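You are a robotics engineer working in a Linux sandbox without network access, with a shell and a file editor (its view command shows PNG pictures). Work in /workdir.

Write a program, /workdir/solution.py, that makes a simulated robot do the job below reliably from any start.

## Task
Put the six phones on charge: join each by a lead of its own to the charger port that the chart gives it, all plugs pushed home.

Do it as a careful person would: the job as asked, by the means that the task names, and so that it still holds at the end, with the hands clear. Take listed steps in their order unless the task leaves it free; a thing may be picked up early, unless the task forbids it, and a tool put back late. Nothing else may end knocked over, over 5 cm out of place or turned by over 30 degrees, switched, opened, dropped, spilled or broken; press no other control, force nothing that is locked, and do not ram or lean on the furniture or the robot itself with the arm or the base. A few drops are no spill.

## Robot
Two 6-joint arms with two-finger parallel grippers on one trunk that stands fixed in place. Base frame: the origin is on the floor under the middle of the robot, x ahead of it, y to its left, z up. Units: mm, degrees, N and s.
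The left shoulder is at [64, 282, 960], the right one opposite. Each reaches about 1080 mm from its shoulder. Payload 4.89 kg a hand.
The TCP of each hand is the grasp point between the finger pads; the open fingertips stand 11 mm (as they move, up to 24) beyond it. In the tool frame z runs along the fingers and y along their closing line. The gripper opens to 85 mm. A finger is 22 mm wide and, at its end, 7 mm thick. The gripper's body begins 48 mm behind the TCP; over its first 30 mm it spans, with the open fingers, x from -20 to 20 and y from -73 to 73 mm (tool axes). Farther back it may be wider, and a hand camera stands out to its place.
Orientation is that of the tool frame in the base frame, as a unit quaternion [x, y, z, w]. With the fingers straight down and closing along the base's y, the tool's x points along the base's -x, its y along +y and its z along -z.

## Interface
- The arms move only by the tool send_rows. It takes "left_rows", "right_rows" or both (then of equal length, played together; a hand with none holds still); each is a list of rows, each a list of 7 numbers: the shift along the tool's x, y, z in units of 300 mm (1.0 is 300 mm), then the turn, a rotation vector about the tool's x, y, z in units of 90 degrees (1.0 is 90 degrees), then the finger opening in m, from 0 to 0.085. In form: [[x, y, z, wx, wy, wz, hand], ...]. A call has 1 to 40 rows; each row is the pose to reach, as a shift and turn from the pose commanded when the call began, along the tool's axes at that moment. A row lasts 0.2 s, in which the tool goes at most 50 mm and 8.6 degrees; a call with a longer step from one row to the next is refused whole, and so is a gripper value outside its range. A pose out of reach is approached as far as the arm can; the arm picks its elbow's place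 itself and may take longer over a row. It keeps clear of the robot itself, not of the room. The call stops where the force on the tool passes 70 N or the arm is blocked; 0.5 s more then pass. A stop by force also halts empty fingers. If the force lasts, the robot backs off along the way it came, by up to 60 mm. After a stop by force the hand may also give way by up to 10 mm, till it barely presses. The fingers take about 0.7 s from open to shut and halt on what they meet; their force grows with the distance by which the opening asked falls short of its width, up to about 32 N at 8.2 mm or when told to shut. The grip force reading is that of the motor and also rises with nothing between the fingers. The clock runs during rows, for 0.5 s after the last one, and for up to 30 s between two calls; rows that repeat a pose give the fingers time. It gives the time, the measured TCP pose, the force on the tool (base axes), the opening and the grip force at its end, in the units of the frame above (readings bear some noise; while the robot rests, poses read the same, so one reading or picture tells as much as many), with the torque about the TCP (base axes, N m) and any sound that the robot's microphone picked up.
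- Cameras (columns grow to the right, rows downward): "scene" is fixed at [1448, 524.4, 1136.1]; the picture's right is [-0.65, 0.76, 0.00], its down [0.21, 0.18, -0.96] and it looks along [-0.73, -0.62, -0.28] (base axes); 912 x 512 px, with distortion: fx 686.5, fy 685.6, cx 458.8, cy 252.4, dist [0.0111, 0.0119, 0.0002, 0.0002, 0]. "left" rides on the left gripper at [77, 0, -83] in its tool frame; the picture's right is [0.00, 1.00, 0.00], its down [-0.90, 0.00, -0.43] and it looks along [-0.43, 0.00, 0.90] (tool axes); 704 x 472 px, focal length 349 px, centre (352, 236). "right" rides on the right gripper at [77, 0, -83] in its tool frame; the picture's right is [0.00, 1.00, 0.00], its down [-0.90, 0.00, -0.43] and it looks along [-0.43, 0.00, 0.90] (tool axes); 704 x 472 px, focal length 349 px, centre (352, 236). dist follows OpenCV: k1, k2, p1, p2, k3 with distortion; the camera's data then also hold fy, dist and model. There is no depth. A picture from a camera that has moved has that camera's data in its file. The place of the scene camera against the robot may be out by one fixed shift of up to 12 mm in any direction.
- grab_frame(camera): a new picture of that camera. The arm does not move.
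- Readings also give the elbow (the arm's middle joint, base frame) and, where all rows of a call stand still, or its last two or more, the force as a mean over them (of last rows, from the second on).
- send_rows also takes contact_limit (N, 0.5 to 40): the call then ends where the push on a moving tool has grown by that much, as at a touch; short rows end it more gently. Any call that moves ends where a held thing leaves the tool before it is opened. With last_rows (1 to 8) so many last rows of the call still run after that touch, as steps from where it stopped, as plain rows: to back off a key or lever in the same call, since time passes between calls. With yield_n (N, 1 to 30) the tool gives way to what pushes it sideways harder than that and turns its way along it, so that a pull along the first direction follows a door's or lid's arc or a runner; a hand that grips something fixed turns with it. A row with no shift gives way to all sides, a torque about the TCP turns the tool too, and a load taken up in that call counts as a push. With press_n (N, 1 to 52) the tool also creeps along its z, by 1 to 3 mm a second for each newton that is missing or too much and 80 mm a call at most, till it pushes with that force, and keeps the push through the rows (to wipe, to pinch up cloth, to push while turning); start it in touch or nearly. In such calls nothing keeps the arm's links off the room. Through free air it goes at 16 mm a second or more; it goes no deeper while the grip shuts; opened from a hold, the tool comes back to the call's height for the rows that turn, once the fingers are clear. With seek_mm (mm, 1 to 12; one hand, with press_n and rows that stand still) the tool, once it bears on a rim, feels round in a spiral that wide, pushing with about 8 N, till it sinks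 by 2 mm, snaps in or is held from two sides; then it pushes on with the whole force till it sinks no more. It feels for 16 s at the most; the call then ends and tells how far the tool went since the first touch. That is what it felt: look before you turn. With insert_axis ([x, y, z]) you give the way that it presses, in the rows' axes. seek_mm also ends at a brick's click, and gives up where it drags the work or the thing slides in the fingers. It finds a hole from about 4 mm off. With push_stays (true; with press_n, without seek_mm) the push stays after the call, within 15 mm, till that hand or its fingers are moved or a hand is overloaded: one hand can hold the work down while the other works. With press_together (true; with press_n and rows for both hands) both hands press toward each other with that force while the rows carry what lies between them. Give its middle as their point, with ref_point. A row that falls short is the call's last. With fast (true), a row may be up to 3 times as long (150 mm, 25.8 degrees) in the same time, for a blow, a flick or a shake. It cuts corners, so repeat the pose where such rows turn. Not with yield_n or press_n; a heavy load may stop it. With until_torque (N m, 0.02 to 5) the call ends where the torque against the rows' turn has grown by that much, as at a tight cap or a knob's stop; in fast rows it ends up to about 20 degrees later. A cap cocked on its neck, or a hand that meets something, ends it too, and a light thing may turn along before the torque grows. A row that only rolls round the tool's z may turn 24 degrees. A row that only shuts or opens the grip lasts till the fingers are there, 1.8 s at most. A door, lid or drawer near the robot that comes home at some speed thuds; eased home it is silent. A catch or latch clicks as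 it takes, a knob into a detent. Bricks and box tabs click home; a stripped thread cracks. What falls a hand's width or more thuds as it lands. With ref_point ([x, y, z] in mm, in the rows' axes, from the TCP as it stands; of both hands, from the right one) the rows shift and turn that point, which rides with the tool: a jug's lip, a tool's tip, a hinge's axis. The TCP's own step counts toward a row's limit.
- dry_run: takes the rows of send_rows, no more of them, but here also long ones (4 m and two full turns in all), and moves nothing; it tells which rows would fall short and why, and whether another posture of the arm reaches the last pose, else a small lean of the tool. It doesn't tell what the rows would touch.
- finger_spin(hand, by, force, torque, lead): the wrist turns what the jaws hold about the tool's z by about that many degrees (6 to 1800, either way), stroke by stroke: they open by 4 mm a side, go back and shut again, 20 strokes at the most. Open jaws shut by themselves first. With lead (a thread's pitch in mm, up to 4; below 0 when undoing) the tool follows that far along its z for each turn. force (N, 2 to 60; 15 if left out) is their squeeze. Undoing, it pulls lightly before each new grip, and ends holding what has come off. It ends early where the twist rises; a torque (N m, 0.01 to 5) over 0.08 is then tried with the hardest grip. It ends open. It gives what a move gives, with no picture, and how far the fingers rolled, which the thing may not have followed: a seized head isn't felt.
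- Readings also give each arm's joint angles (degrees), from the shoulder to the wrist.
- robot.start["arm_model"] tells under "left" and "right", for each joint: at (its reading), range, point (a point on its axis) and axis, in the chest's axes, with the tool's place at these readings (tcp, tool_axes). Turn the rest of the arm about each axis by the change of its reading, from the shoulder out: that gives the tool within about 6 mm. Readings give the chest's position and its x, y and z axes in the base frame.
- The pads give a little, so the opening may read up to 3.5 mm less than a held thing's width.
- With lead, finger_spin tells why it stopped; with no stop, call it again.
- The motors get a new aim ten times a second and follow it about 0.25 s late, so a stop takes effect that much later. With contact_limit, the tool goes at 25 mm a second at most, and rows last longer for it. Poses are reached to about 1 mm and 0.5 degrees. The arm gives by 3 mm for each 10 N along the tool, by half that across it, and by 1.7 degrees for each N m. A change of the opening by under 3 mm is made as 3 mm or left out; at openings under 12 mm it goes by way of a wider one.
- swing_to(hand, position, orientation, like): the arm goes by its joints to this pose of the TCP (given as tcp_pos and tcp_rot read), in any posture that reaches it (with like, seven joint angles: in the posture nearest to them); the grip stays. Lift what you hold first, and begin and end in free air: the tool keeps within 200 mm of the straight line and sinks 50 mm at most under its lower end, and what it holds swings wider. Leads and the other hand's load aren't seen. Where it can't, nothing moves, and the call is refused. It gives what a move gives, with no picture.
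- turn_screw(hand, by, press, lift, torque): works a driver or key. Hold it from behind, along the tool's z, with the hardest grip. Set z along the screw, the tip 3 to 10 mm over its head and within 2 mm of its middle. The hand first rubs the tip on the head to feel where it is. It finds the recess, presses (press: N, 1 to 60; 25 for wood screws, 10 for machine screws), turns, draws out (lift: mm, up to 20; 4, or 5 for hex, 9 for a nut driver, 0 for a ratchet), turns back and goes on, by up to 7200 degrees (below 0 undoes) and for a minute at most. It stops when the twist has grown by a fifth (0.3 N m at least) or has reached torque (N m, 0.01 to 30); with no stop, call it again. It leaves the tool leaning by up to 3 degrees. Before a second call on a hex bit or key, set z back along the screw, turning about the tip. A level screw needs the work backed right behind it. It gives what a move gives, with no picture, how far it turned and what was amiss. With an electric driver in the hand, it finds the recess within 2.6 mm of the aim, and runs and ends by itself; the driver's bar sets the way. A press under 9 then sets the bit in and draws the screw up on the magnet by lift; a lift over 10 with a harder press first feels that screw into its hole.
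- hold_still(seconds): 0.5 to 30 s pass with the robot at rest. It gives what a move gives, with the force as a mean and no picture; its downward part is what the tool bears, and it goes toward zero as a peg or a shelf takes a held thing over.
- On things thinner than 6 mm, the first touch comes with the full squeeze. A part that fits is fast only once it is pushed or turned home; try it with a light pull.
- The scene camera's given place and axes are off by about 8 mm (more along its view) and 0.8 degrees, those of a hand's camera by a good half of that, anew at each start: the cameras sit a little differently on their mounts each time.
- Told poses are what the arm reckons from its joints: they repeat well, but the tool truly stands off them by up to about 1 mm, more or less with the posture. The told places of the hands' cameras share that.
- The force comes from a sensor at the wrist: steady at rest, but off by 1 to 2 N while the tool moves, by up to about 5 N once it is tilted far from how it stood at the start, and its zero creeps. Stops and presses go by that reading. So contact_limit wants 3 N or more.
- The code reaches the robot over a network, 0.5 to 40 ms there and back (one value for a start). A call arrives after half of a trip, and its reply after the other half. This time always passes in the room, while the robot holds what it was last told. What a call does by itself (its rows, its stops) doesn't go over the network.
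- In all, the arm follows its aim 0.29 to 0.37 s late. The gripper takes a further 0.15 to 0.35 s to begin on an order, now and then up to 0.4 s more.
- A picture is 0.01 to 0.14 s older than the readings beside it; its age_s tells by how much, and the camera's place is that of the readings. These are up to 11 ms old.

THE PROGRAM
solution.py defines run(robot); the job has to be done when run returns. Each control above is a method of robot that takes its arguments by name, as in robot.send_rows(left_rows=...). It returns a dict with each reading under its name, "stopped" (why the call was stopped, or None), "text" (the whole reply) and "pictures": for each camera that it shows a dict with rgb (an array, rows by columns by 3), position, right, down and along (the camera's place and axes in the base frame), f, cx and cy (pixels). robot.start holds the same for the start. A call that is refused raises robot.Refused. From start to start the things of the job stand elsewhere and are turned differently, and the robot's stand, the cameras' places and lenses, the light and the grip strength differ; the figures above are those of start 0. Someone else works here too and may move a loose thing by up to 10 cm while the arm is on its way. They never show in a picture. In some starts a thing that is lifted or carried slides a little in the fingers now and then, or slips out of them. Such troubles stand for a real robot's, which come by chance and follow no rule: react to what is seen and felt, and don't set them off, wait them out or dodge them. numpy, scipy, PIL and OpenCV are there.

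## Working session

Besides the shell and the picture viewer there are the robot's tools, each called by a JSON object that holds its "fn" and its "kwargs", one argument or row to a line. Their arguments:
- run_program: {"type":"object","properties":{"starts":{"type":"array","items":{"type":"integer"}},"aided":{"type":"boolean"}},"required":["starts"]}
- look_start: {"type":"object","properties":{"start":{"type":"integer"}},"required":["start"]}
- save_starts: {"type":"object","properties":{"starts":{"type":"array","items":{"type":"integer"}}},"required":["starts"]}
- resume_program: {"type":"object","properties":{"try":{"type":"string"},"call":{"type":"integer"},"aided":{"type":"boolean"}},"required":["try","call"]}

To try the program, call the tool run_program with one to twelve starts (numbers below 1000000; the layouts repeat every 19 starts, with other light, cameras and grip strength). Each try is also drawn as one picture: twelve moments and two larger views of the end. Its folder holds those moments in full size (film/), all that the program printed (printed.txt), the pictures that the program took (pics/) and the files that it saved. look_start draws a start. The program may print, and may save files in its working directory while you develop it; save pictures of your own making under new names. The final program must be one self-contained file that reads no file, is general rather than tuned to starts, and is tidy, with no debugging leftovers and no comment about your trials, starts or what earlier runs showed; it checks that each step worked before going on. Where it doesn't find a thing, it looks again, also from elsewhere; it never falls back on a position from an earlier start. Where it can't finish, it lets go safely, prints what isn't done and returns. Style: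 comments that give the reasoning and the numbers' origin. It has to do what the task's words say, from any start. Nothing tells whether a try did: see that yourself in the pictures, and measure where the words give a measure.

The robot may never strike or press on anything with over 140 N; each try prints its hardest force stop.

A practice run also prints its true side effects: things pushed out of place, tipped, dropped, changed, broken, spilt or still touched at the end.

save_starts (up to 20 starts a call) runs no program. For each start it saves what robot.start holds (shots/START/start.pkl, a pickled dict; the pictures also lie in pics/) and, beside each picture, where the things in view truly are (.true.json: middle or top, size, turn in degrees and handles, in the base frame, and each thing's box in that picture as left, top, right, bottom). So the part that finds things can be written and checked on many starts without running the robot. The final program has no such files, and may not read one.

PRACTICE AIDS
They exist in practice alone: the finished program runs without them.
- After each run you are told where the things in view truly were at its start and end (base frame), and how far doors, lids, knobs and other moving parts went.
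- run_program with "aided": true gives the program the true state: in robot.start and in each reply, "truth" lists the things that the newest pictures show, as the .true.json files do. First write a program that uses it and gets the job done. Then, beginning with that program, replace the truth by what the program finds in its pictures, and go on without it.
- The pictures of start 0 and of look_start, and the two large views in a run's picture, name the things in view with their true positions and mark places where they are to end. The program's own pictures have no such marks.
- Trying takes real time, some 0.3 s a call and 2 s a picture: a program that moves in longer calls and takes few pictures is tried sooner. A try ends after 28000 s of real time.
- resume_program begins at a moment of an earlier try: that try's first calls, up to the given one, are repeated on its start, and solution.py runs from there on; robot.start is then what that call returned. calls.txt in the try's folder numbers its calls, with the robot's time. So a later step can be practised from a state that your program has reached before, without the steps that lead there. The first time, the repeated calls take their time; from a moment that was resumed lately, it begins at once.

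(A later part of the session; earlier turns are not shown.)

```bash
cd /workdir && sed -n 1,370p src/60_skills.py
```

```text
# --------------------------------------------------------------------------- handling a plug

CARRY_HEIGHT = 92.0  # of the fingertips: over the phones and the cables that hang from them
UPRIGHT_REACH = 927.0  # from the shoulder, of an upright hand at the table, by the arm model
GIVE = 0.42  # mm that arm and pads give for each N along a plug
PLAIN = 900  # the oddness of a grasp turned by 30 degrees; beyond it, sliding first is safer
EASY = 350  # the oddness that a plug is to be left with after a slide
LANDINGS = range(-44, 36, 4)  # how far behind a grasp the open fingers may come down
FOLLOWS = 0.92  # the share of a fingertip's way that a plug pressed under it goes along
# Where a hole is felt for, across and up, in steps of 1.6 mm: its funnel takes a plug from 1.1 mm
# off, so these leave no gap.  The second is well beside it, and shows how deep a miss goes.
POKES = ((0, 0), (-3, 0), (1, 0), (-1, 0), (0, 1), (0, -1), (1, 1), (-1, 1), (1, -1), (-1, -1))

# The gripper as boxes: half width, half depth less half the opening, and the span along the tool.
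HULL = np.array([(11, 6, 5, 24.8), (11, 9, -13, 5), (14, 30, -48, -13), (20, 55, -78, -48),
                 (40, 35, -150, -78), (55, 45, -300, -150)])
FINGER_FRONT = np.array([-FINGER_WIDTH / 2, 0, FINGER_LENGTH])  # between the tips' front corners


class End:
    """One end of a lead, followed from picture to picture and into its hole."""

    def __init__(self, plug, eye):
        self.plug, self.eye = plug, eye  # as last seen, and from where
        self.kind, self.white = plug.kind, plug.white
        self.twin = None
        self.hole = self.goal = None  # the hole that it sits in, and the one that it is meant for
        self.hint = None  # a doubtful sighting, with its eye, that the next close look is to try
        self.searched = []  # where it was sought in vain since it was last in the fingers
        self.shifts = 0  # how often it has been slid
        self.fumbles = 0  # grasps that failed where it is now
        self.setbacks = 0  # failures since it was last in the fingers or set free
        self.failures = 0  # those since it last went into a hole
        self.askew = False  # whether it looked askew in its hole
        self.doubts = 0  # how often it was put in afresh for that


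class Hold:
    """An end in the fingers.  `front` is the middle of its body's front face in the tool's axes;
    the plug is level when the hand has this pitch and roll, unless the hold is only `rough`."""

    def __init__(self, end, front, pitch, roll=0.0, rough=False):
        self.end, self.kind = end, end.kind
        self.front, self.pitch, self.roll, self.rough = front, pitch, roll, rough
        self.source = end.hole  # the hole that it was taken from, if any
        self.deep = bool(roll)  # whether the fingertips stand out well beyond the plug


class Grasp:
    """A way to take a plug by its flanks: with this turn, pitch and roll against the plug."""

    def __init__(self, plug, turn, pitch, roll, table, pitches):
        self.pitch, self.roll = pitch, roll
        self.turn = turn  #D
        kind, skew, heading = plug.kind, np.radians(abs(turn)), plug.heading + turn
        # Only a plug that lay flat, taken nearly square with a pitch that suits its hole, can go
        # straight there.  Any other is levelled first, and has to stand out of the fingers for it.
        flat = not plug.tilt and plug.middle[2] <= table + 5
        self.rough = not (flat and pitch in pitches and roll <= 2)
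        depth = kind.height / 2 - (1.2 if self.rough else 0.4)
        # 4 mm of room on either side of the plug, whose body and tip are 30 mm long.
        self.opening = kind.width * np.cos(skew) + 30 * np.sin(skew) + 8
        self.axes = hand_frame(heading, pitch + plug.tilt, roll)
        # The fingers stay 3 mm short of the plug's front, and more where they will lean over it.
        lead = 3 + 18 * np.tan(np.radians(np.clip(pitch, 0, 15))) - kind.length / 2
        depth -= FINGER_WIDTH * np.sin(np.radians(max(-pitch, 0)))
        corner = plug.middle + hand_frame(heading, plug.tilt) @ [lead, 0, depth]
        lowest = min((self.axes @ [x * FINGER_WIDTH, y * (self.opening / 2 + FINGER_THICK), 0])[2]
                     for x in (0, 1) for y in (-1, 1))
        # Rolled, the lower finger is set right on the table, as it rises while the grip shuts.
        corner[2] = max(corner[2], table + 0.4 - 0.12 * roll - lowest)
        self.pos = corner - self.axes @ FINGER_FRONT
        self.over = self.pos + (kind.height + 1.5) * UP  # here the shut fingers just clear the plug
        # When rolled, the upper finger must still meet 3.4 mm of the flank, whose edges are round.
        raised = ((self.opening - 8 + kind.width) / 2 + FINGER_THICK) * np.sin(np.radians(roll))
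        self.bites = raised < kind.height - 3.4


def plug_axis(pitch):
    """The way from a held plug's tip to its cable, in the tool's axes."""
    return hand_frame(0, pitch).T @ direction(0)


def touches(pos, axes, opening, end):
    """Whether the gripper at this pose would touch that end.

    A sideways push of only 3 N levers a plug out of its seat, so one in a hole is given twice the
    1.5 mm of room that errors of sight ask for.
    """
    points, girths = end.plug.spine()
    x, y, z = ((points - pos) @ axes).T[..., None]
    width, depth, back, front = HULL.T
    room = 3.0 if end.hole else 1.5
    girths = girths[:, None] + room
    return ((abs(x) < width + 1 + room) & (abs(y) < depth + opening / 2 + girths)
            & (z > back) & (z < front + girths)).any()


def overlap(plug, other):
    """Whether two plugs overlap as seen from above."""
    (points, girths), (other_points, other_girths) = plug.spine(), other.spine()
    apart = np.linalg.norm(points[:, None, :2] - other_points[:, :2], axis=2)
    return (apart < girths[:, None] + other_girths).any()


class Handler(Surveyor):
    """The things that the hand can do with one plug."""

    def __init__(self, robot):
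        super().__init__(robot)
        self.ends = []
        self.hold = None
        self.bias = 0.0  # by how much the holes were felt to lie across from their seen places
        self.dice = np.random.default_rng(0)

    def whim(self, end):
        """A random cost that grows with an end's failures, so that no try repeats the last one."""
        return min(end.failures, 4) * self.dice.random()

    def across(self, point):
        """How far along the charger a point lies."""
        return self.station.local(point)[0]

    def overreach(self, plug):
        """By how much a plug lies beyond the reach of an upright hand."""
        return np.linalg.norm((plug.middle - self.hand.shoulder)[:2]) - UPRIGHT_REACH

    def reaches(self, pos, axes):
        """Whether the arm gets to this pose.  Leaning far, it would bring the housing of its
        wrist, which stands out by 70 mm, down on the phones."""
        forearm = self.hand.forearm(pos, axes)
        return (forearm is not None and self.chart.clears(*forearm)
                and not self.station.holds(forearm[1], 70))

    def fits(self, pos, axes, opening, ends=()):
        """Whether the arm reaches this pose, clear of the chart, the furniture and these ends."""
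        if not self.reaches(pos, axes):
            return False
        hull = pos + np.array([[x * width, y * (depth + opening / 2), z]
                               for width, depth, back, front in HULL for x in (-1, 1)
                               for y in (-1, 0, 1) for z in np.linspace(back, front, 4)]) @ axes.T
        return not (self.station.holds(hull, 0.5).any()
                    or any(touches(pos, axes, opening, end) for end in ends))

    def seated(self):
        return [end for end in self.ends if end.hole]

    def loose(self):
        return [end for end in self.ends if not end.hole]

    def rise(self, **options):
        """Lift the hand to the carrying height, back along its fingers as far as they lean away
        from the robot; tell whether it got there."""
        hand, across = self.hand, self.station.across
        lift = self.station.table + CARRY_HEIGHT + FINGER_LENGTH - hand.pos[2]
        lean = max(hand.axes[:, 2] @ across, 0) / max(-hand.axes[2, 2], 0.6)
        legs = (leg(hand.pos + min(lift, 10) * UP, step=5),
                leg(hand.pos + lift * (UP - lean * across), step=30))
        return lift <= 0 or hand.travel(*legs, **options)

    def above(self, pos, axes):
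        """The leg to the carrying height over a pose."""
        over = np.append(pos[:2], self.station.table + CARRY_HEIGHT + FINGER_LENGTH)
        return leg(over, self.hand.leaned(over, axes), step=35, dwell=1)

    def look_at(self, end):
        """Measure a loose plug from 200 mm, from above and from 125 mm to its side, with the open
        fingers over all cables.  Return both pictures."""
        station, (rough, eye) = self.station, end.hint or (end.plug, end.eye)
        # The hand turns along with a plug that is over 30 degrees off square, to keep it in view.
        off_square = wrapped(2 * (rough.heading - station.heading)) / 2
        heading = station.heading + np.clip(off_square - np.clip(off_square, -30, 30), -30, 60)
        tops = []
        for aside in (125, 0):
            # It leans as far as the reach asks for, and then stands back to keep its height.
            aim = rough.middle + aside * direction(heading + 90)
            for roll in range(0, 50, 4):
                axes = hand_frame(heading, 0, roll)
                pos = aim - (112 + 1.5 * roll) * axes[:, 2]
                if self.hand.forearm(pos, axes):
                    break
            tops.append(Tabletop(self.look_from(pos, heading, 0, roll), station))
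        plug, best = locate(rough, eye, tops[1], tops[0]), tops[1]
        log('close', plug)  #D
        # A poor fit may come from cables in the air above it, which the overlay leaves out.
        if plug.score < 0.62:
            overlay = Overlay(tops)
            sink = rough.middle[2] - station.table - end.kind.height / 2
            lying = overlay.plug_near(rough.moved(-sink * UP), [end.kind])
            log('  lying', lying)  #D
            if lying.score > plug.score + 0.04:
                plug, best = lying, overlay
        for t in self.truth:  #D
            if 'plug' in t['name'] and np.linalg.norm(t['centre'] - plug.middle) < 15: log('   truth', t['name'], t['centre'] - plug.at((plug.kind.length - plug.kind.tip_length) / 2), (t['yaw'] - 90) % 360, 'tilt', 90 - t['tilt'])  #D
        end.hint = None
        other = best.plug_near(plug, [WIDE if plug.kind is SMALL else SMALL])
        log('  other %.2f' % other.score) if other.score > plug.score - 0.1 else 0  #D
        if plug.score < max(0.48, other.score - 0.07):
            end.searched.append(rough.middle)
            raise Trouble('the %s plug is not where it was seen' % end.kind.name)
        plug.measured = best is tops[1] and plug.score > 0.6
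        end.plug, end.eye = plug, tops[1].eye
        return tops

    def plan_grasp(self, plug, pitches, others, limit, shove=False):
        """The plainest grasp that the arm can make among these other ends, or None.

        `pitches` are those that suit its hole, and `limit` is the greatest oddness allowed.  The
        pads square a plug that lies up to 20 degrees off their line.  Pitched backward, they only
        catch its rear corners.  Rolled far, or rolled and turned, the upper one may ride up on the
        plug and tip it over.  With `shove` the fingers may push a loose plug out of their way.
        """
        def oddness(choice):
            turn, pitch, roll = choice
            return (np.square(choice) @ [1, 0.5, 4] + 3 * abs(turn) * roll + 100 * (roll > 6)
                    + 200 * (pitch not in pitches) + PLAIN * (pitch < -5 or roll > 8))

        if any(other.hole and overlap(plug, other.plug) for other in others):
            return None
        choices = itertools.product(range(-20, 21, 5), range(-20, 31, 5), range(0, 13, 2))
        for choice in sorted(choices, key=oddness):
            if oddness(choice) > limit:
                break
            grasp = Grasp(plug, *choice, self.station.table, pitches)
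            if grasp.bites and any(self.lands(grasp, back * direction(plug.heading), others)
                                   for back in (LANDINGS if shove else [0])):
                return grasp
        return None

    def lands(self, grasp, offset, others):
        """Whether the open fingers can come down so far from a grasp, clear of the other ends,
        and slide from there to the grasp without meeting one that sits in a hole."""
        seated = [other for other in others if other.hole]
        return (self.fits(grasp.pos + offset, grasp.axes, grasp.opening, others)
                and all(self.fits(grasp.pos + share * offset, grasp.axes, grasp.opening, seated)
                        for share in ((0, 0.5) if offset.any() else ())))

    def way_in(self, end, over, axes, tops, grasp=None):
        """Where the fingers had best come down: by how much beside a plug, and how much behind it,
        and about how many cables they will meet even so.

        From the side, the shut fingers push away a cable that hangs along and above the plug.  From
        behind or before it, the open fingers of a `grasp` push away one that lies across it.  But
        they must not land on a cable, nor sweep a low one over the plug, which would take it along.
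        A place is taken to be filled if all the pictures show the same colour there.
        """
        station, plug = self.station, end.plug
        sideways, backward = direction(plug.heading - 90), direction(plug.heading)
        across, along = np.meshgrid(np.arange(-40, 41), np.arange(-58, 49))
        heights = np.arange(-plug.kind.height, 80, 2)
        tips = over + axes @ [0, 0, FINGER_LENGTH]
        places = np.array([grid(tips + height * UP, sideways, backward, across[0], along[:, 0])
                           for height in heights])
        filled = np.min([top.read(top.without(other.plug for other in self.loose()),
                                  top.as_seen(np.concatenate(places))) for top in tops], 0)
        filled = filled.max(2).reshape(places.shape[:3])
        # Cables sink toward the table on their way from the phones, so the rest is likely a mirage.
        beside, ahead, height = np.moveaxis(station.local(places), -1, 0)
        filled *= np.where(height < np.maximum(SOCKET_HEIGHT - 0.4 * ahead, 18), 1, 0.3)
        high, low = filled[heights > -2].max(0), filled[heights < 10].max(0)
        level = filled[abs(heights - 4) < 6].max(0)
        # Close to the phones their cables do not show against the charger; yet caught on its edge
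        # there, a cable would lever its plug out.  Each runs somewhere in a band 16 mm wide.
        for other in self.seated():
            high += 0.3 * ((other.kind is SMALL) & (ahead[0] < 45)
                           & (abs(beside[0] - self.across(other.hole.place)) < 8))

        def crossed(layer, footprint):
            """About 1 if a cable runs through the footprint."""
            return min(layer[footprint].sum() / (20 * CABLE_WIDTH), 1.2)

        def risk(choice):
            """In cables met; a detour counts for a fraction of one."""
            aside, back = choice
            row = abs(along - back) < FINGER_WIDTH / 2 + 2
            landing, swept = abs(across - aside) < 9, abs(across - aside / 2) < abs(aside) / 2 + 9
            total = (crossed(high, row & landing) + 0.7 * crossed(level, row & swept)
                     + abs(aside) / 150 + abs(back) / 100 + 0.2 * (back < 0) + 0.2 * self.whim(end))
            if grasp:
                under_fingers = abs(abs(across) - grasp.opening / 2 - FINGER_THICK / 2) < 4
                total += crossed(low, row & under_fingers)
            return total

        def possible(aside, back):
            others = [other for other in self.ends if other is not end]
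            return (self.fits(over + aside * sideways + back * backward, axes, 0, self.seated())
                    and (not grasp or self.lands(grasp, back * backward, others)))

        choices = sorted(itertools.product(range(-30, 31, 6), LANDINGS if grasp else [0]), key=risk)
        aside, back = next((choice for choice in choices if possible(*choice)), (0, 0))
        log('  way', aside, back, '%.2f of %.2f' % (risk((aside, back)), risk((0, 0))))  #D
        return aside * sideways, back * backward, risk((aside, back))

    def hemmed(self, plug, tops):
        """Whether a cable runs along a plug's flank.  The fingers would pinch it too, and fling its
        lead about.  One that is high above the plug shows there in only one of the pictures."""
        slanted, top = tops
        foot = np.append(plug.front[:2], self.station.table + CABLE_WIDTH / 2)
        outward = plug.kind.width / 2 + np.arange(2, 5.1, 0.5)
        others = top.without([plug]).sum(2)
        for turn in (-90, 90):
            flank = grid(foot, direction(plug.heading + turn), direction(plug.heading), outward,
                         np.arange(2, plug.kind.length + 1))
            both = np.minimum(top.read(others, top.as_seen(flank)),
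                              slanted.read(slanted.cover, slanted.as_seen(flank)))
            if both.max(1).mean() > 0.65:
                return True
        return False

    def come_over(self, end, over, axes, aside):
        """Bring the shut fingers down by so much `aside` of a plug, and then to just above it."""
        hand, entry = self.hand, over + aside
        high = entry - 85 * axes[:, 2] / -axes[2, 2]
        hand.move(leg(high, hand.leaned(high, axes), 0, dwell=2),
                  leg(entry - 35 * axes[:, 2], axes, step=30))
        # The force reading wanders while the hand moves, so one stop may be a false one.
        if not hand.travel(leg(entry, step=5, dwell=1), leg(over, step=5, dwell=1),
                           contact_limit=5):
            hand.travel(leg(np.append(hand.pos[:2], over[2]), step=3), leg(over, step=3, dwell=1),
                        contact_limit=5)
        if np.linalg.norm(hand.pos - over) > 4:
            raise Trouble('the way to the %s plug is barred' % end.kind.name)

    def take(self, end, grasp, aside, back):
        """Pick up a loose plug, with the fingers coming down so far `aside` and `back` from it."""
        hand, kind, plug = self.hand, end.kind, end.plug
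        log('take', plug, grasp.turn, grasp.pitch, grasp.roll)  #D
        self.come_over(end, grasp.over + back, grasp.axes, aside)
        hand.grip(grasp.opening)
        # On their way along the plug the fingertips keep 1.5 mm off the table, or they would jam.
        down = grasp.pos + back + 1.5 * back.any() * UP
        if not hand.travel(leg(down, step=2), contact_limit=4):
            # They stand on something; if that is a cable, they can pass over it and still bite.
            if hand.pos[2] - grasp.pos[2] > CABLE_WIDTH + 1:
                raise Trouble('something lies beside the %s plug' % kind.name)
            hand.travel(leg(hand.pos + (0.4 + back.any() - 0.1 * grasp.roll) * UP))
        if back.any():
            along = leg(np.append(grasp.pos[:2], hand.aim[2]), step=4, dwell=1)
            if not hand.travel(along, contact_limit=5):
                raise Trouble('a cable holds the fingers off the %s plug' % kind.name)
            hand.travel(leg(hand.aim - 1.5 * UP))
        hand.grip(0)
        # On the plug alone, the gap is within 2 mm of its width; a cable adds 3.6 mm.
        if hand.gap > kind.width + 2.2 and hand.pos[2] < grasp.pos[2] + 2:
            # A cable is caught along with the plug: take the plug above it.
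            hand.grip(grasp.opening)
            hand.travel(leg(np.append(grasp.pos[:2], grasp.pos[2] + CABLE_WIDTH - grasp.rough)))
            hand.grip(0)
        if not -1.5 < hand.gap - kind.width < 2.2:
            if not plug.measured:
                end.searched.append(plug.middle)
            raise Trouble('the fingers closed to %.1f mm on the %s plug' % (hand.gap, kind.name))
        # The pads turn the plug about its middle until it lies square between them.
        middle = hand.axes.T @ (plug.middle - hand.pos) * [1, 0, 1]
        front = middle - kind.length / 2 * plug_axis(grasp.pitch)
        log('hold', front, hand.gap)  #D
        self.hold = Hold(end, front, grasp.pitch, rough=grasp.rough or not plug.measured)
        end.fumbles, end.setbacks, end.searched = 0, 0, []
        if back @ plug.axis > 0:
            # The cable that was pushed forward lies on the tip, which is drawn out from under it.
            hand.travel(leg(hand.pos + back + 5 * plug.axis + 2 * UP, step=5), contact_limit=6)
        # A stop at the very start comes from a cable under a fingertip, not from one over the plug.
        low = hand.pos[2] + 8
        if not (self.rise(contact_limit=6) or hand.pos[2] < low and self.rise(contact_limit=6)):
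            raise Trouble('the %s plug is caught under something, or has slipped' % kind.name)
        self.check_hold()

    def check_hold(self):
```

```bash
cd /workdir && sed -n 371,740p src/60_skills.py
```

```text
        """The grip's width tells whether the plug is still there, and has not rolled in it."""
        kind, gap = self.hold.kind, self.hand.gap
        if self.hold.roll:
            # The pads give by 0.2 mm; another 0.4 mm are lost when the plug rolls by 14 degrees.
            sound = -0.6 < gap - np.hypot(kind.width, kind.height) < 2
        else:
            sound = abs(gap - kind.width) < 2
        if not sound:
            raise Trouble('the fingers are %.1f mm apart with the %s plug' % (gap, kind.name))

    def held_front(self):
        """Where the front face of the held plug is."""
        return self.hand.pos + self.hand.axes @ self.hold.front

    def put_down(self, laid):
        """Lay the held plug on the table like this one."""
        hand, hold = self.hand, self.hold
        log('put down', laid)  #D
        axes = hand_frame(laid.heading, hold.pitch, hold.roll)
        pos = laid.front - axes @ hold.front
        self.rise()
        hand.turn_toward(axes)
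        near = pos + 20 * UP
        hand.travel(self.above(pos, axes), leg(near, hand.leaned(near, axes), step=25, dwell=1))
        hand.travel(leg(pos - UP, step=3), contact_limit=4)
        hold.end.plug = laid
        self.let_go()

    def let_go(self):
        """Open the fingers by no more than frees the plug, as others may sit close by, and rise."""
        if not self.hand.opening:
            self.hand.grip(self.hand.gap + 9)
        self.hold = None
        self.rise()

    def slide(self, end, shift, turn, tops, nearer=0):
        """Press a fingertip on a plug and draw it along over the table by this shift and turn.

        This needs no room beside the plug, and the hand may lean as far as the reach asks for.
        A plug at the very limit of that is first drawn a short way, and pressed so much `nearer`.
        """
        hand, plug, kind, way = self.hand, end.plug, end.kind, shift / FOLLOWS
        # The finger begins on the plug's trailing side, as it creeps forward over it.
        sideways = direction(plug.heading - 90)
        early = np.clip((shift - way) @ sideways / 2, 2 - kind.width / 2, kind.width / 2 - 2)
        early += np.copysign(nearer, shift @ sideways)
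        sink = (plug.middle[2] - self.station.table - kind.height / 2) * UP

        def stroke(back, skew, roll):
            """Poses along the way, with the hand growing as upright as the reach allows."""
            spot = plug.at(kind.length / 2 + back) + early * sideways + kind.height / 2 * UP

            def pose(share, last_roll):
                axes = hand_frame(plug.heading + skew + share * turn, 0,
                                  roll + share * (last_roll - roll))
                edge = [0, -np.sign(roll) * FINGER_THICK, FINGER_LENGTH]
                return spot + share * way - axes @ edge, axes

            last_roll = next((less for less in np.sign(roll) * np.arange(6, abs(roll), 3)
                              if self.reaches(*pose(1, less - 2 * np.sign(roll)))), roll)
            return (pose(share, last_roll) for share in np.linspace(0, 1, 5))

        def oddness(choice):
            """Best is an upright fingertip on the plug's middle, with its long edge along it."""
            back, skew, roll = choice
            return (3 * abs(back) + abs(wrapped(2 * skew)) / 8 + abs(roll) + 8 * self.whim(end)
                    + abs(wrapped(plug.heading + skew - self.station.heading)) / 10)

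        def possible(choice):
            return all(self.fits(pos - sink, axes, 0, self.seated())
                       for pos, axes in stroke(*choice))

        # Near the robot, a hand that leans far would fold the arm up against itself.
        lean = 48 if self.overreach(plug) > -60 else 24
        if nearer:
            choices = itertools.product((0, -7), range(-180, 180, 5), range(36, lean + 1))
        else:
            choices = itertools.product((0, 8, 16), range(-180, 180, 15), range(-lean, lean + 1, 3))
        choice = next(filter(possible, sorted(choices, key=oddness)), None)
        if not choice and nearer < kind.width / 2 - 3:
            short = shift * min(22 / np.linalg.norm(shift), 1)
            return self.slide(end, short, 0, tops, nearer + 1.5)
        if not choice:
            raise Trouble('the %s plug at %s is out of reach' % (kind.name, plug.middle.round()))
        log('slide', plug, shift[:2], '%.0f' % turn, 'near', nearer, 'hand', *choice)  #D
        (first, axes), *others = stroke(*choice)
        over = first + (2 + 0.25 * abs(plug.tilt)) * UP
        self.come_over(end, over, axes, self.way_in(end, over, axes, tops)[0])
        hand.travel(leg(first - sink - 6 * UP, step=2), contact_limit=4)
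        # 1.2 mm beyond the touch make some 4 N.  At over 10 mm a second the fingertip would skid.
        pressed = (hand.pos[2] - first[2] - 1.2) * UP
        log('  pressed', pressed[2])  #D
        hand.travel(leg(first + pressed, dwell=1),
                    *(leg(pos + pressed, axes, step=1.8) for pos, axes in others),
                    leg(dwell=1), leg(others[-1][0] + pressed + 5 * UP), contact_limit=9)
        end.plug = plug.moved(shift - sink, turn)
        self.rise(contact_limit=5)

    def pitches_for(self, hole):
        """With which pitches of the hand a plug from the table can be put into this hole."""
        station, good = self.station, []
        for pitch in (0, 5, 10, 15):
            # This is where `Grasp` leaves a plug's front in the tool's axes.
            seat = hole.place - hand_frame(station.heading, pitch) @ [-14 - 0.3 * pitch, 0, 21]
            if all(self.reaches(seat + ahead * station.ahead, hand_frame(station.heading, pitch, 1))
                   for ahead in (0, hole.kind.tip_length + 5)):
                good.append(pitch)
        return good

    def press(self, force, way, stretch):
        """Push that way with this force during the leg; return whether a plug snapped in."""
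        hand, snaps = self.hand, self.hand.snaps
        hand.travel(stretch, press_n=force, insert_axis=[float(x) for x in hand.aim_axes.T @ way])
        # The commanded pose now lies deeper than the hand, by what the arm gives.
        hand.aim = hand.pos - GIVE * (hand.force @ way) * way
        return hand.snaps > snaps

    def level(self, hole):
        """Press the held plug on the charger's top, with the hand pitched as this hole needs it.

        The plug turns between the pads until it lies flat, and the hand's height then tells how
        deep it sits in them.
        """
        hand, station, hold, kind = self.hand, self.station, self.hold, self.hold.kind
        cables = [self.across(end.hole.place) for end in self.seated() if end.kind is SMALL]
        choices = itertools.product(self.pitches_for(hole), range(-135, 136, 5))

        def room(across):
            """How far this spot is from the cables that cross the charger, which may bend aside."""
            return min((abs(across - cable) for cable in cables), default=np.inf)

        def detour(choice):
            """Best is a small turn of the plug, near its hole and well clear of cables."""
            pitch, across = choice
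            return (8 * abs(pitch - hold.pitch / 2) + abs(across - self.across(hole.place))
                    + 4 * max(38 - room(across), 0))

        for pitch, across in sorted(choices, key=detour):
            axes = hand_frame(station.heading, pitch)
            # It turns about the middle of what the pads cover of it.
            pivot = kind.length / 2 + 5 * (hold.pitch < 0)
            front = hold.front + pivot * (plug_axis(hold.pitch) - plug_axis(pitch))
            # At the charger's front edge, the tip stays 8 mm clear of the shelf.
            flat = station.at(across, -kind.length - 2, CHARGER_TOP + kind.height / 2)
            pos = flat - axes @ front
            if room(across) > 27 and self.reaches(pos + 25 * UP, axes) and self.reaches(pos, axes):
                break
        else:
            return
        # Until it has turned, one end of the plug hangs lower.
        hover = pos + (16 + 0.4 * abs(pitch - hold.pitch)) * UP
        hand.move(self.above(pos, axes), leg(hover, axes, step=20, dwell=1))
        self.peek('before level')  #D
        # Against the full grip, 10 N turn it only half way; 30 N leave it within a degree.
        self.press(30, -UP, leg(dwell=12))
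        deeper = flat[2] - (hand.pos + hand.axes @ front)[2]
        log('level', across, hold.pitch, pitch, '%.1f' % deeper)  #D
        hold.front, hold.pitch, hold.rough = front + hand.axes.T @ (deeper * UP), pitch, False
        hand.travel(leg(pos + 8 * UP, step=5), self.above(pos, axes))
        self.check_hold()

    def depth_in(self, hole):
        """How far the held plug's tip has got beyond the hole's rim."""
        return self.hold.kind.tip_length - (self.held_front() - hole.place) @ self.station.ahead

    def rock(self, hole):
        """Push a plug that has found the opening, and rock it; return whether it snapped in.

        The snap takes some 16 N, and a plug that is more than 3 degrees askew jams half way.  One
        from the table mostly has its nose too low, one from a socket too high.
        """
        hand, station, front = self.hand, self.station, self.hold.front
        pos, axes, nose = hand.pos, hand.axes, 1 if self.hold.deep else -1
        for pitch, roll in ((0, 0), (4, 0), (0, 4), (0, -4), (8, 0), (-4, 0), (-8, 0), (0, 0)):
            turn = Rotation.from_rotvec(nose * pitch * axes[:, 1] + roll * station.ahead,
                                        degrees=True)
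            to, to_axes = hole.place + turn.apply(pos - hole.place), turn.as_matrix() @ axes
            if self.reaches(to, to_axes):
                # The push is kept up while the hand turns about the hole.
                slack = hand.aim + hand.aim_axes @ front - (to + to_axes @ front)
                to = to + (slack @ station.ahead) * station.ahead
                snapped = self.press(22, -station.ahead, leg(to, to_axes, step=1.5, dwell=4))
                log('  rock', pitch, roll, 'depth %.1f' % self.depth_in(hole), snapped)  #D
                if snapped:
                    return True
        return False

    def grip_farther_back(self, hole):
        """If the fingers have got deeper than a plug goes, they have slid along it and bear on the
        hole's rim.  Then they take it 6 mm farther back, while its tip is held by the hole."""
        hand = self.hand
        if self.depth_in(hole) < self.hold.kind.tip_length + 1.5:
            return False
        log('  farther back')  #D
        hand.travel(leg(hand.pos, step=4, dwell=1))
        hand.grip(hand.gap + 4)
        hand.travel(leg(hand.pos + 6 * self.station.ahead, step=3, dwell=1))
        hand.grip(0)
        self.check_hold()
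        return True

    def sidesteps(self, hole, end):
        """How far across from a hole the hand may come down with or for this end, the best first.

        Coming straight down, it cannot drive a cable before it.  But it passes beside one that
        hangs from a phone above, and then nudges it away: on the outside of that cable's bend, or
        if it is the end's own cable, on the inside, as it would get a twist otherwise.
        """
        for other in self.seated():
            apart = self.across(other.hole.place) - self.across(hole.place)
            if abs(apart) < 24 and other.hole.place[2] > hole.place[2] + 10:
                outside = self.across(other.hole.place) - self.across(other.twin.plug.middle)
                side = np.copysign(28, -outside if other is end.twin else outside)
                return [apart + side, apart - side, 0]
        return [0, 20, -20]

    def try_hole(self, hole, attempt):
        """Feel for the hole with the held plug and push it home; return whether it snapped in."""
        hand, station, hold = self.hand, self.station, self.hold
        axes = hand_frame(station.heading, hold.pitch, hold.roll)
        seat = hole.place - axes @ hold.front
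        before = seat + self.bias * station.across + (hold.kind.tip_length + 4) * station.ahead
        entries = [before + offset * station.across + 3 * station.ahead
                   for offset in self.sidesteps(hole, hold.end)]
        entry = sorted(entries, key=lambda place: not self.fits(
            place, axes, hole.kind.width + 4, self.seated()))[attempt]
        log('insert', hole.name, seat, self.bias, entry - before)  #D
        hand.move(self.above(entry, axes), leg(entry + 20 * UP, hand.leaned(entry, axes), step=20))
        clear = hand.travel(leg(entry, step=5, dwell=1), leg(before, axes, step=5, dwell=1),
                            contact_limit=6)
        self.check_hold()
        self.peek()  #D

        def drawn_back():
            out = hand.pos + max((before - hand.pos) @ station.ahead, 0) * station.ahead
            return leg(out, step=6, dwell=1)

        def poke(offset):
            """After a miss, push lightly: the rim could shift the plug in the fingers."""
            if depths:
                hand.travel(drawn_back())
                self.check_hold()
                aside = 1.6 * (offset[0] * station.across + offset[1] * UP)
                hand.move(leg(before + aside, axes, dwell=1))
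            snapped = self.press(13 if depths else 22, -station.ahead, leg(dwell=9))
            depths[offset] = self.depth_in(hole)
            log('  try', *offset, 'depth %.1f' % depths[offset], snapped)  #D
            return snapped

        depths, snapped = {}, False
        for offset in POKES if clear else ():
            snapped, deepest = poke(offset), max(depths, key=depths.get)
            # A poke that goes 1.2 mm deeper than another has found the opening, and jammed in it.
            if not snapped and depths[deepest] > min(depths.values()) + 1.2:
                snapped = ((deepest != offset and poke(deepest)) or self.rock(hole)
                           or self.grip_farther_back(hole) and self.rock(hole))
                break
            # One that ends 5 mm short has met something else.
            if snapped or depths[offset] < -5:
                break
        if snapped:
            self.bias += 0.5 * np.clip((hand.pos - seat) @ station.across - self.bias, -2, 2)
            hand.travel(leg(hand.pos, step=4, dwell=1))
            log('SEATED', hole.name, offset, 'off', hand.pos - seat, 'F', hand.force)  #D
        else:
            self.peek('failed')  #D
            hand.travel(drawn_back(), leg(entry, axes, step=8))
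            self.rise()
            if min(depths.values(), default=0) > 4:
                raise Trouble('the %s plug has slid back between the fingers' % hold.kind.name)
        return snapped

    def insert(self, hole):
        """Put the held plug into the hole, push it home and let it go."""
        hold = self.hold
        for attempt in range(3):
            if (attempt or hold.rough) and not hold.deep:
                self.level(hole)
            if self.try_hole(hole, attempt):
                front = hole.place + self.bias * self.station.across
                hole.end, hold.end.hole, hold.end.failures = hold.end, hole, 0
                hold.end.plug = Plug(hold.kind, front, self.station.heading, hold.end.white, 1.0)
                return self.let_go()
        hole.doubtful = hole.kind is SMALL
        raise Trouble('the plug does not go into %s' % hole.name)

    def unseat(self, end):
        """Note that an end has left its hole.  Its cable would lay it before the charger."""
        front = self.station.at(self.across(end.hole.place), 55, end.kind.height / 2)
        end.plug = end.plug.moved(front - end.plug.front)
        end.hole.end = end.hole = None
        end.fumbles = 0

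    def grip_seated(self, end):
        """Close the fingers on a plug that sits in a hole.

        A plug picked off the table lies square to the fingers, so the hand must be upright to put
        it in, and upright it does not reach the farthest holes.  A plug meant for one of those is
        taken with the hand leaning outward.  At 28 degrees the pads bear on two opposite edges of
        the body, straight across its diagonal, and so do not twist it.
        """
        hand, station, kind, front = self.hand, self.station, end.kind, end.plug.front
        pitches = self.pitches_for(end.hole) if self.pitches_for(end.goal) else []
        if pitches:
            pitch, roll = pitches[0], 0
            grasp = Grasp(end.plug, 0, pitch, roll, station.table, pitches)
            pos = grasp.pos
            asides = [offset * station.across for offset in self.sidesteps(end.hole, end)]
            asides = [aside for aside in asides
                      if self.reaches(grasp.over + aside + 35 * UP, grasp.axes) or not aside.any()]
            # A grasp that fails is followed by one from another side.
            aside = asides[end.fumbles % len(asides)]
            end.fumbles += 1
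            self.come_over(end, grasp.over + UP, grasp.axes, aside)
            hand.grip(grasp.opening)
        else:
            pitch, roll = 0, 28
            axes = hand_frame(station.heading, pitch, roll)
            # 8.5 mm behind the body's front, the lower finger clears the shelf.
            pos = front - axes @ [-19.5, 0, 14]
            hand.move(leg(pos - 40 * axes[:, 2], axes, kind.width + 12, dwell=3))
        if not hand.travel(leg(pos, step=4, dwell=2), contact_limit=5):
            raise Trouble('the way to the plug in %s is barred' % end.hole.name)
        hand.grip(0)
        if hand.gap < kind.height - 2:
            self.unseat(end)
            raise Trouble('a %s plug has left its hole' % kind.name)
        if abs(hand.gap - kind.width) > 3.5:
            raise Trouble('the plug in %s is not square between the fingers' % end.hole.name)
        self.hold = Hold(end, hand.axes.T @ (front - hand.pos) * [1, 0, 1], pitch, roll)

    def draw_out(self, end):
        """Take a plug out of its hole; return whether it sat fast, as a pop tells."""
        hand, pops = self.hand, len(self.hand.pops)
        self.grip_seated(end)
        self.unseat(end)
        hand.move(leg(hand.pos + 22 * self.station.ahead, step=3, dwell=1))
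        self.hold.rough = len(hand.pops) == pops
        del hand.pops[pops:pops + 1]
        self.check_hold()
        self.rise(contact_limit=6)
        return not self.hold.rough

    def hang_out(self, spot):
        """Lift the held plug until its whole lead hangs free, and lower the other end on this spot.

        That draws the other plug out of any tangle and undoes any twist, so that it comes to lie
        flat and on top.  It hangs 400 mm under the hand, and lands 55 mm ahead of it and 10 aside.
        """
        hand, station, hold = self.hand, self.station, self.hold
        axes = hand_frame(station.heading, hold.pitch, hold.roll)
        high = spot - 10 * station.across - 55 * station.ahead + 450 * UP
        lift = leg(high, hand.leaned(high, axes), step=10, dwell=6)
        # The force reading wanders while the hand moves, so one stop may be a false one.
        free = any(hand.travel(lift, contact_limit=4) for _ in range(2))
        log('hang', spot, hand.pos, free)  #D
        self.check_hold()
        twin = hold.end.twin
        if free:
            # The bend of its cable swings it round, away from the side that it is on in the lead.
            turn = station.heading + (70 if twin.kind is WIDE else -50) - twin.plug.heading
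            twin.plug = twin.plug.moved(spot - twin.plug.middle, turn)
        low, low_axes = self.above(hand.pos, axes)[:2]
        hand.move(leg(low, low_axes, step=14, dwell=2))
```

```bash
cd /workdir && ls runs/039_start17 runs/039_start16 && python dev/s.py 039_start16 | cut -c1-200 | sed -n 1,200p | grep -n -i -E "SEATED|slide|force|TROUBLE" | head -40
```

```text
runs/039_start16:
calls.txt
film
film.png
log.txt
pics
printed.txt
solution.py
state_055.pkl
state_098.pkl
state_117.pkl
state_136.pkl
state_147.pkl
state_170.pkl
state_197.pkl
state_208.pkl
state_220.pkl
state_243.pkl
state_258.pkl
state_281.pkl
state_295.pkl
state_314.pkl
state_337.pkl
state_358.pkl
state_380.pkl
state_410.pkl
state_426.pkl
state_447.pkl
truth.pkl

runs/039_start17:
calls.txt
film
film.png
log.txt
pics
printed.txt
solution.py
state_055.pkl
state_102.pkl
state_125.pkl
state_148.pkl
state_163.pkl
state_190.pkl
state_221.pkl
state_236.pkl
state_263.pkl
state_292.pkl
state_310.pkl
state_333.pkl
state_368.pkl
state_391.pkl
state_422.pkl
state_442.pkl
state_448.pkl
state_454.pkl
state_460.pkl
state_466.pkl
state_472.pkl
state_478.pkl
state_484.pkl
state_490.pkl
state_496.pkl
state_502.pkl
state_508.pkl
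state_514.pkl
state_520.pkl
state_526.pkl
state_532.pkl
state_538.pkl
state_544.pkl
state_550.pkl
truth.pkl
```

```bash
cd /workdir && cat src/30_station.py && cat dev/off.py dev/x12.py
```

```text
# -------------------------------------------------------------------------------- the station

# The furniture, measured with the calibrated camera.  Heights count from the table top, and
# "ahead" from the line of the phones' front ends toward the leads.
PHONE_PITCH, PHONE_WIDTH, PHONE_LENGTH, PHONE_TOP = 78.0, 66.5, 146.0, 75.0
SOCKET_SIZE, SOCKET_HEIGHT = (9.6, 3.8), 70.0
PORT_PITCH, PORT_SIZE, PORT_HEIGHT = 48.0, (13.4, 5.6), 27.0
CHARGER_AHEAD, CHARGER_LENGTH, CHARGER_TOP = 48.0, 298.0, 44.0
AXIS_DROP = 0.9  # a seated plug bears no load this far under the middle of the dark opening
USUAL_TABLE = 740.0  # a work table's height: for the first rough look, until it is measured


def unlikeness(tint, other):
    """How far tints differ from another in colour, whatever their brightness."""
    return np.hypot(*np.moveaxis(tint[..., 1:] - other[1:], -1, 0))


def wood_tint(tint):
    """The commonest tint among these pixels: that of the table, which fills most of them."""
    tint = tint.reshape(-1, 3)
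    wood = np.median(tint, 0)
    for reach in (0.3, 0.15, 0.1):
        near = unlikeness(tint, wood) < reach
        wood = np.median(tint[near], 0) if near.any() else wood
    return wood


def find_rack(view, table):
    """Middle of the phones' front line and the heading in which their sockets face, or None.

    Seen from above, the rack is a comb: six bars that are not wood, with wood between them.
    """
    step = 2.0
    below = np.append(view.pos[:2], table + PHONE_TOP)
    columns, rows = np.arange(-400, 400, step), np.arange(-400, 160, step)
    comb = np.zeros((int(PHONE_LENGTH / step) + 7, int(6 * PHONE_PITCH / step) + 1), np.float32)
    across = (np.arange(comb.shape[1]) * step) % PHONE_PITCH - PHONE_PITCH / 2
    bars = abs(across) < PHONE_WIDTH / 2
    comb[3:-4, bars] = 1
    comb = np.where(comb > 0, 1 / comb.sum(), -1 / (comb == 0).sum()).astype(np.float32)
    best = (0.25, None)  # half of what a rack in plain view scores
    wood = None
    for heading in np.arange(70.0, 110.5, 1.0):
        places = grid(below, direction(heading - 90), direction(heading), columns, rows)
        seen = view.sample(places, view.clear_of_open_fingers()) > 250
        tint = tints(view.sample(places))
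        wood = wood_tint(tint[seen]) if wood is None else wood
        foreign = np.clip(unlikeness(tint, wood) / 0.3, 0, 1)
        scores = cv2.matchTemplate(np.where(seen, foreign, 0.5).astype(np.float32), comb,
                                   cv2.TM_CCORR)
        _, score, _, (column, row) = cv2.minMaxLoc(scores)
        if score > best[0]:
            best = (score, (places[row + comb.shape[0] - 4, column + comb.shape[1] // 2], heading))
    log('rack', best)  #D
    return best[1]


def find_hole(views, guess, heading, size, reach):
    """Middle of the dark opening of this size on an upright face near `guess`, and its contrast.

    Each picture is laid onto trial faces.  Only on the true one do they all show, at the same
    place, a box that is darker than each of its four borders.  `reach` bounds the search across,
    ahead and up.
    """
    step, border = 0.25, 1.5
    across, ahead = direction(heading - 90), direction(heading)
    width, height, rim = (int(round(length / step)) | 1 for length in (*size, border))
    aside, above = (width + rim) // 2, (height + rim) // 2
    pad_x, pad_z = aside + rim, above + rim
    columns = np.arange(-int(reach[0] / step) - pad_x, int(reach[0] / step) + pad_x + 1) * step
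    rows = np.arange(-int(reach[2] / step) - pad_z, int(reach[2] / step) + pad_z + 1) * step
    maps = [np.log(view.rgb.max(2).astype(np.float32) + 4) for view in views]
    best = (guess, 0.0)
    for depth in np.arange(-reach[1], reach[1] + step, step):
        places = grid(guess + depth * ahead, across, UP, columns, rows)
        total = 0
        for view, brightness in zip(views, maps):
            face = view.sample(places, brightness)
            box, upright, level = (cv2.blur(face, shape) for shape in
                                   ((width, height), (rim, height), (width, rim)))
            borders = np.array([np.roll(upright, aside, 1), np.roll(upright, -aside, 1),
                                np.roll(level, above, 0), np.roll(level, -above, 0)])
            total = total + (borders.mean(0) + borders.min(0)) / 2 - box
        total = total[pad_z:-pad_z, pad_x:-pad_x] / len(views)
        _, contrast, _, (column, row) = cv2.minMaxLoc(total)
        if contrast > best[1]:
            best = (places[row + pad_z, column + pad_x], contrast)
    return best


def good_views(views, point, heading):
    """Those of the views that show an opening here from its front, and at over a pixel a mm."""
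    chosen = []
    for view in views:
        sight = view.pos - point
        column, row = view.project(point).round().astype(int)
        rows, columns = view.rgb.shape[:2]
        distance = np.linalg.norm(sight)
        if (distance < 290 and sight @ direction(heading) > 0.4 * distance
                and 25 < column < columns - 25 and 15 < row < rows - 15
                and view.clear_of_open_fingers()[row + 5, column]):
            chosen.append(view)
    return chosen


class Station:
    """Charger and rack.  The origin is on the table, under the middle of the charger's face."""

    def __init__(self, origin, heading):
        self.origin, self.heading = np.asarray(origin, float), heading
        self.across, self.ahead = direction(heading - 90), direction(heading)
        self.cast = 1.0  # red over blue of a white thing in this camera's pictures

    @property
    def table(self):
        return self.origin[2]

    def at(self, across, ahead, height=0.0):
        """The place so far along the charger away from the robot, before it, and over the table."""
        return self.origin + across * self.across + ahead * self.ahead + height * UP

    def local(self, points):
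        """The reverse of `at`."""
        return (np.asarray(points) - self.origin) @ np.column_stack([self.across, self.ahead, UP])

    def holds(self, points, margin=0.0):
        """Which of the points lie within `margin` of the charger, or of the rack with its phones.
        The shelf stands out 5 mm from under the phones, and 13 mm beside them."""
        across, ahead, height = np.moveaxis(self.local(points), -1, 0)
        charger = ((abs(across) < CHARGER_LENGTH / 2 + margin) & (ahead < margin)
                   & (height < CHARGER_TOP + margin))
        rack = ((abs(across) < 3 * PHONE_PITCH + 7 + margin) & (ahead < 5 - CHARGER_AHEAD + margin)
                & (height < PHONE_TOP + margin))
        return charger | rack

    def hides(self, eye, places):
        """Which of these places on the table the furniture hides from that eye."""
        rise = (eye - places) / (eye[2] - places[..., 2:])
        heights = (0, 20, 39, 55, 71)  # over the places; they meet the tops of charger and phones
        return np.any([self.holds(places + height * rise, 2.0) for height in heights], 0)

"""offline access to a run's pictures"""
exec(open('/workdir/dev/lib.py').read())
import re; sys.path.insert(0,'/workdir/dev'); from p import pic
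LOG[0]=open('/dev/null','w')
def state(run,n=None):
    fs=sorted(glob.glob('/workdir/runs/%s/state_*.pkl'%run),key=lambda f:int(re.findall(r'state_(\d+)',f)[0]))
    return pickle.load(open(fs[0] if n is None else '/workdir/runs/%s/state_%03d.pkl'%(run,n),'rb'))
def top_of(run,call):
    D=state(run); st=Station(*D['station'][:2]); st.cast=D['station'][2]
    return Tabletop(load(pic(run,call),D['mount']),st)
def closes(run):
    """(pics, found plug, truth offset or None)"""
    L=open('/workdir/runs/%s/log.txt'%run).read().splitlines(); pics=[]; out=[]
    for i,l in enumerate(L):
        if l.startswith('  picture'): pics.append(int(l.split()[1]))
        m=re.match(r'close (\w)(\w)\(([-\d]+),([-\d]+),([-\d]+) q([-\d.]+)',l)
        if m: out.append((pics[-2:],m.groups(),[x for x in L[i+1:i+4] if 'truth' in x]))
    return out

MAX_STEPS = 1
MODE = open('/workdir/dev/mode.txt').read().strip()
_send = Hand.send
def send(self, rows, **o):
    if MODE == 'pieces' and o.get('contact_limit') == 9:
        for i in range(0, len(rows), 4):
            ok = _send(self, rows[i:i + 4], **o)
            if not ok: return ok
        return True
    return _send(self, rows, **o)
Hand.send = send
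_read = Hand.read
def read(self, reply):
    if reply.get('stopped') and 'passed' in reply['stopped']: log(reply['text'])
    _read(self, reply)
Hand.read = read
```

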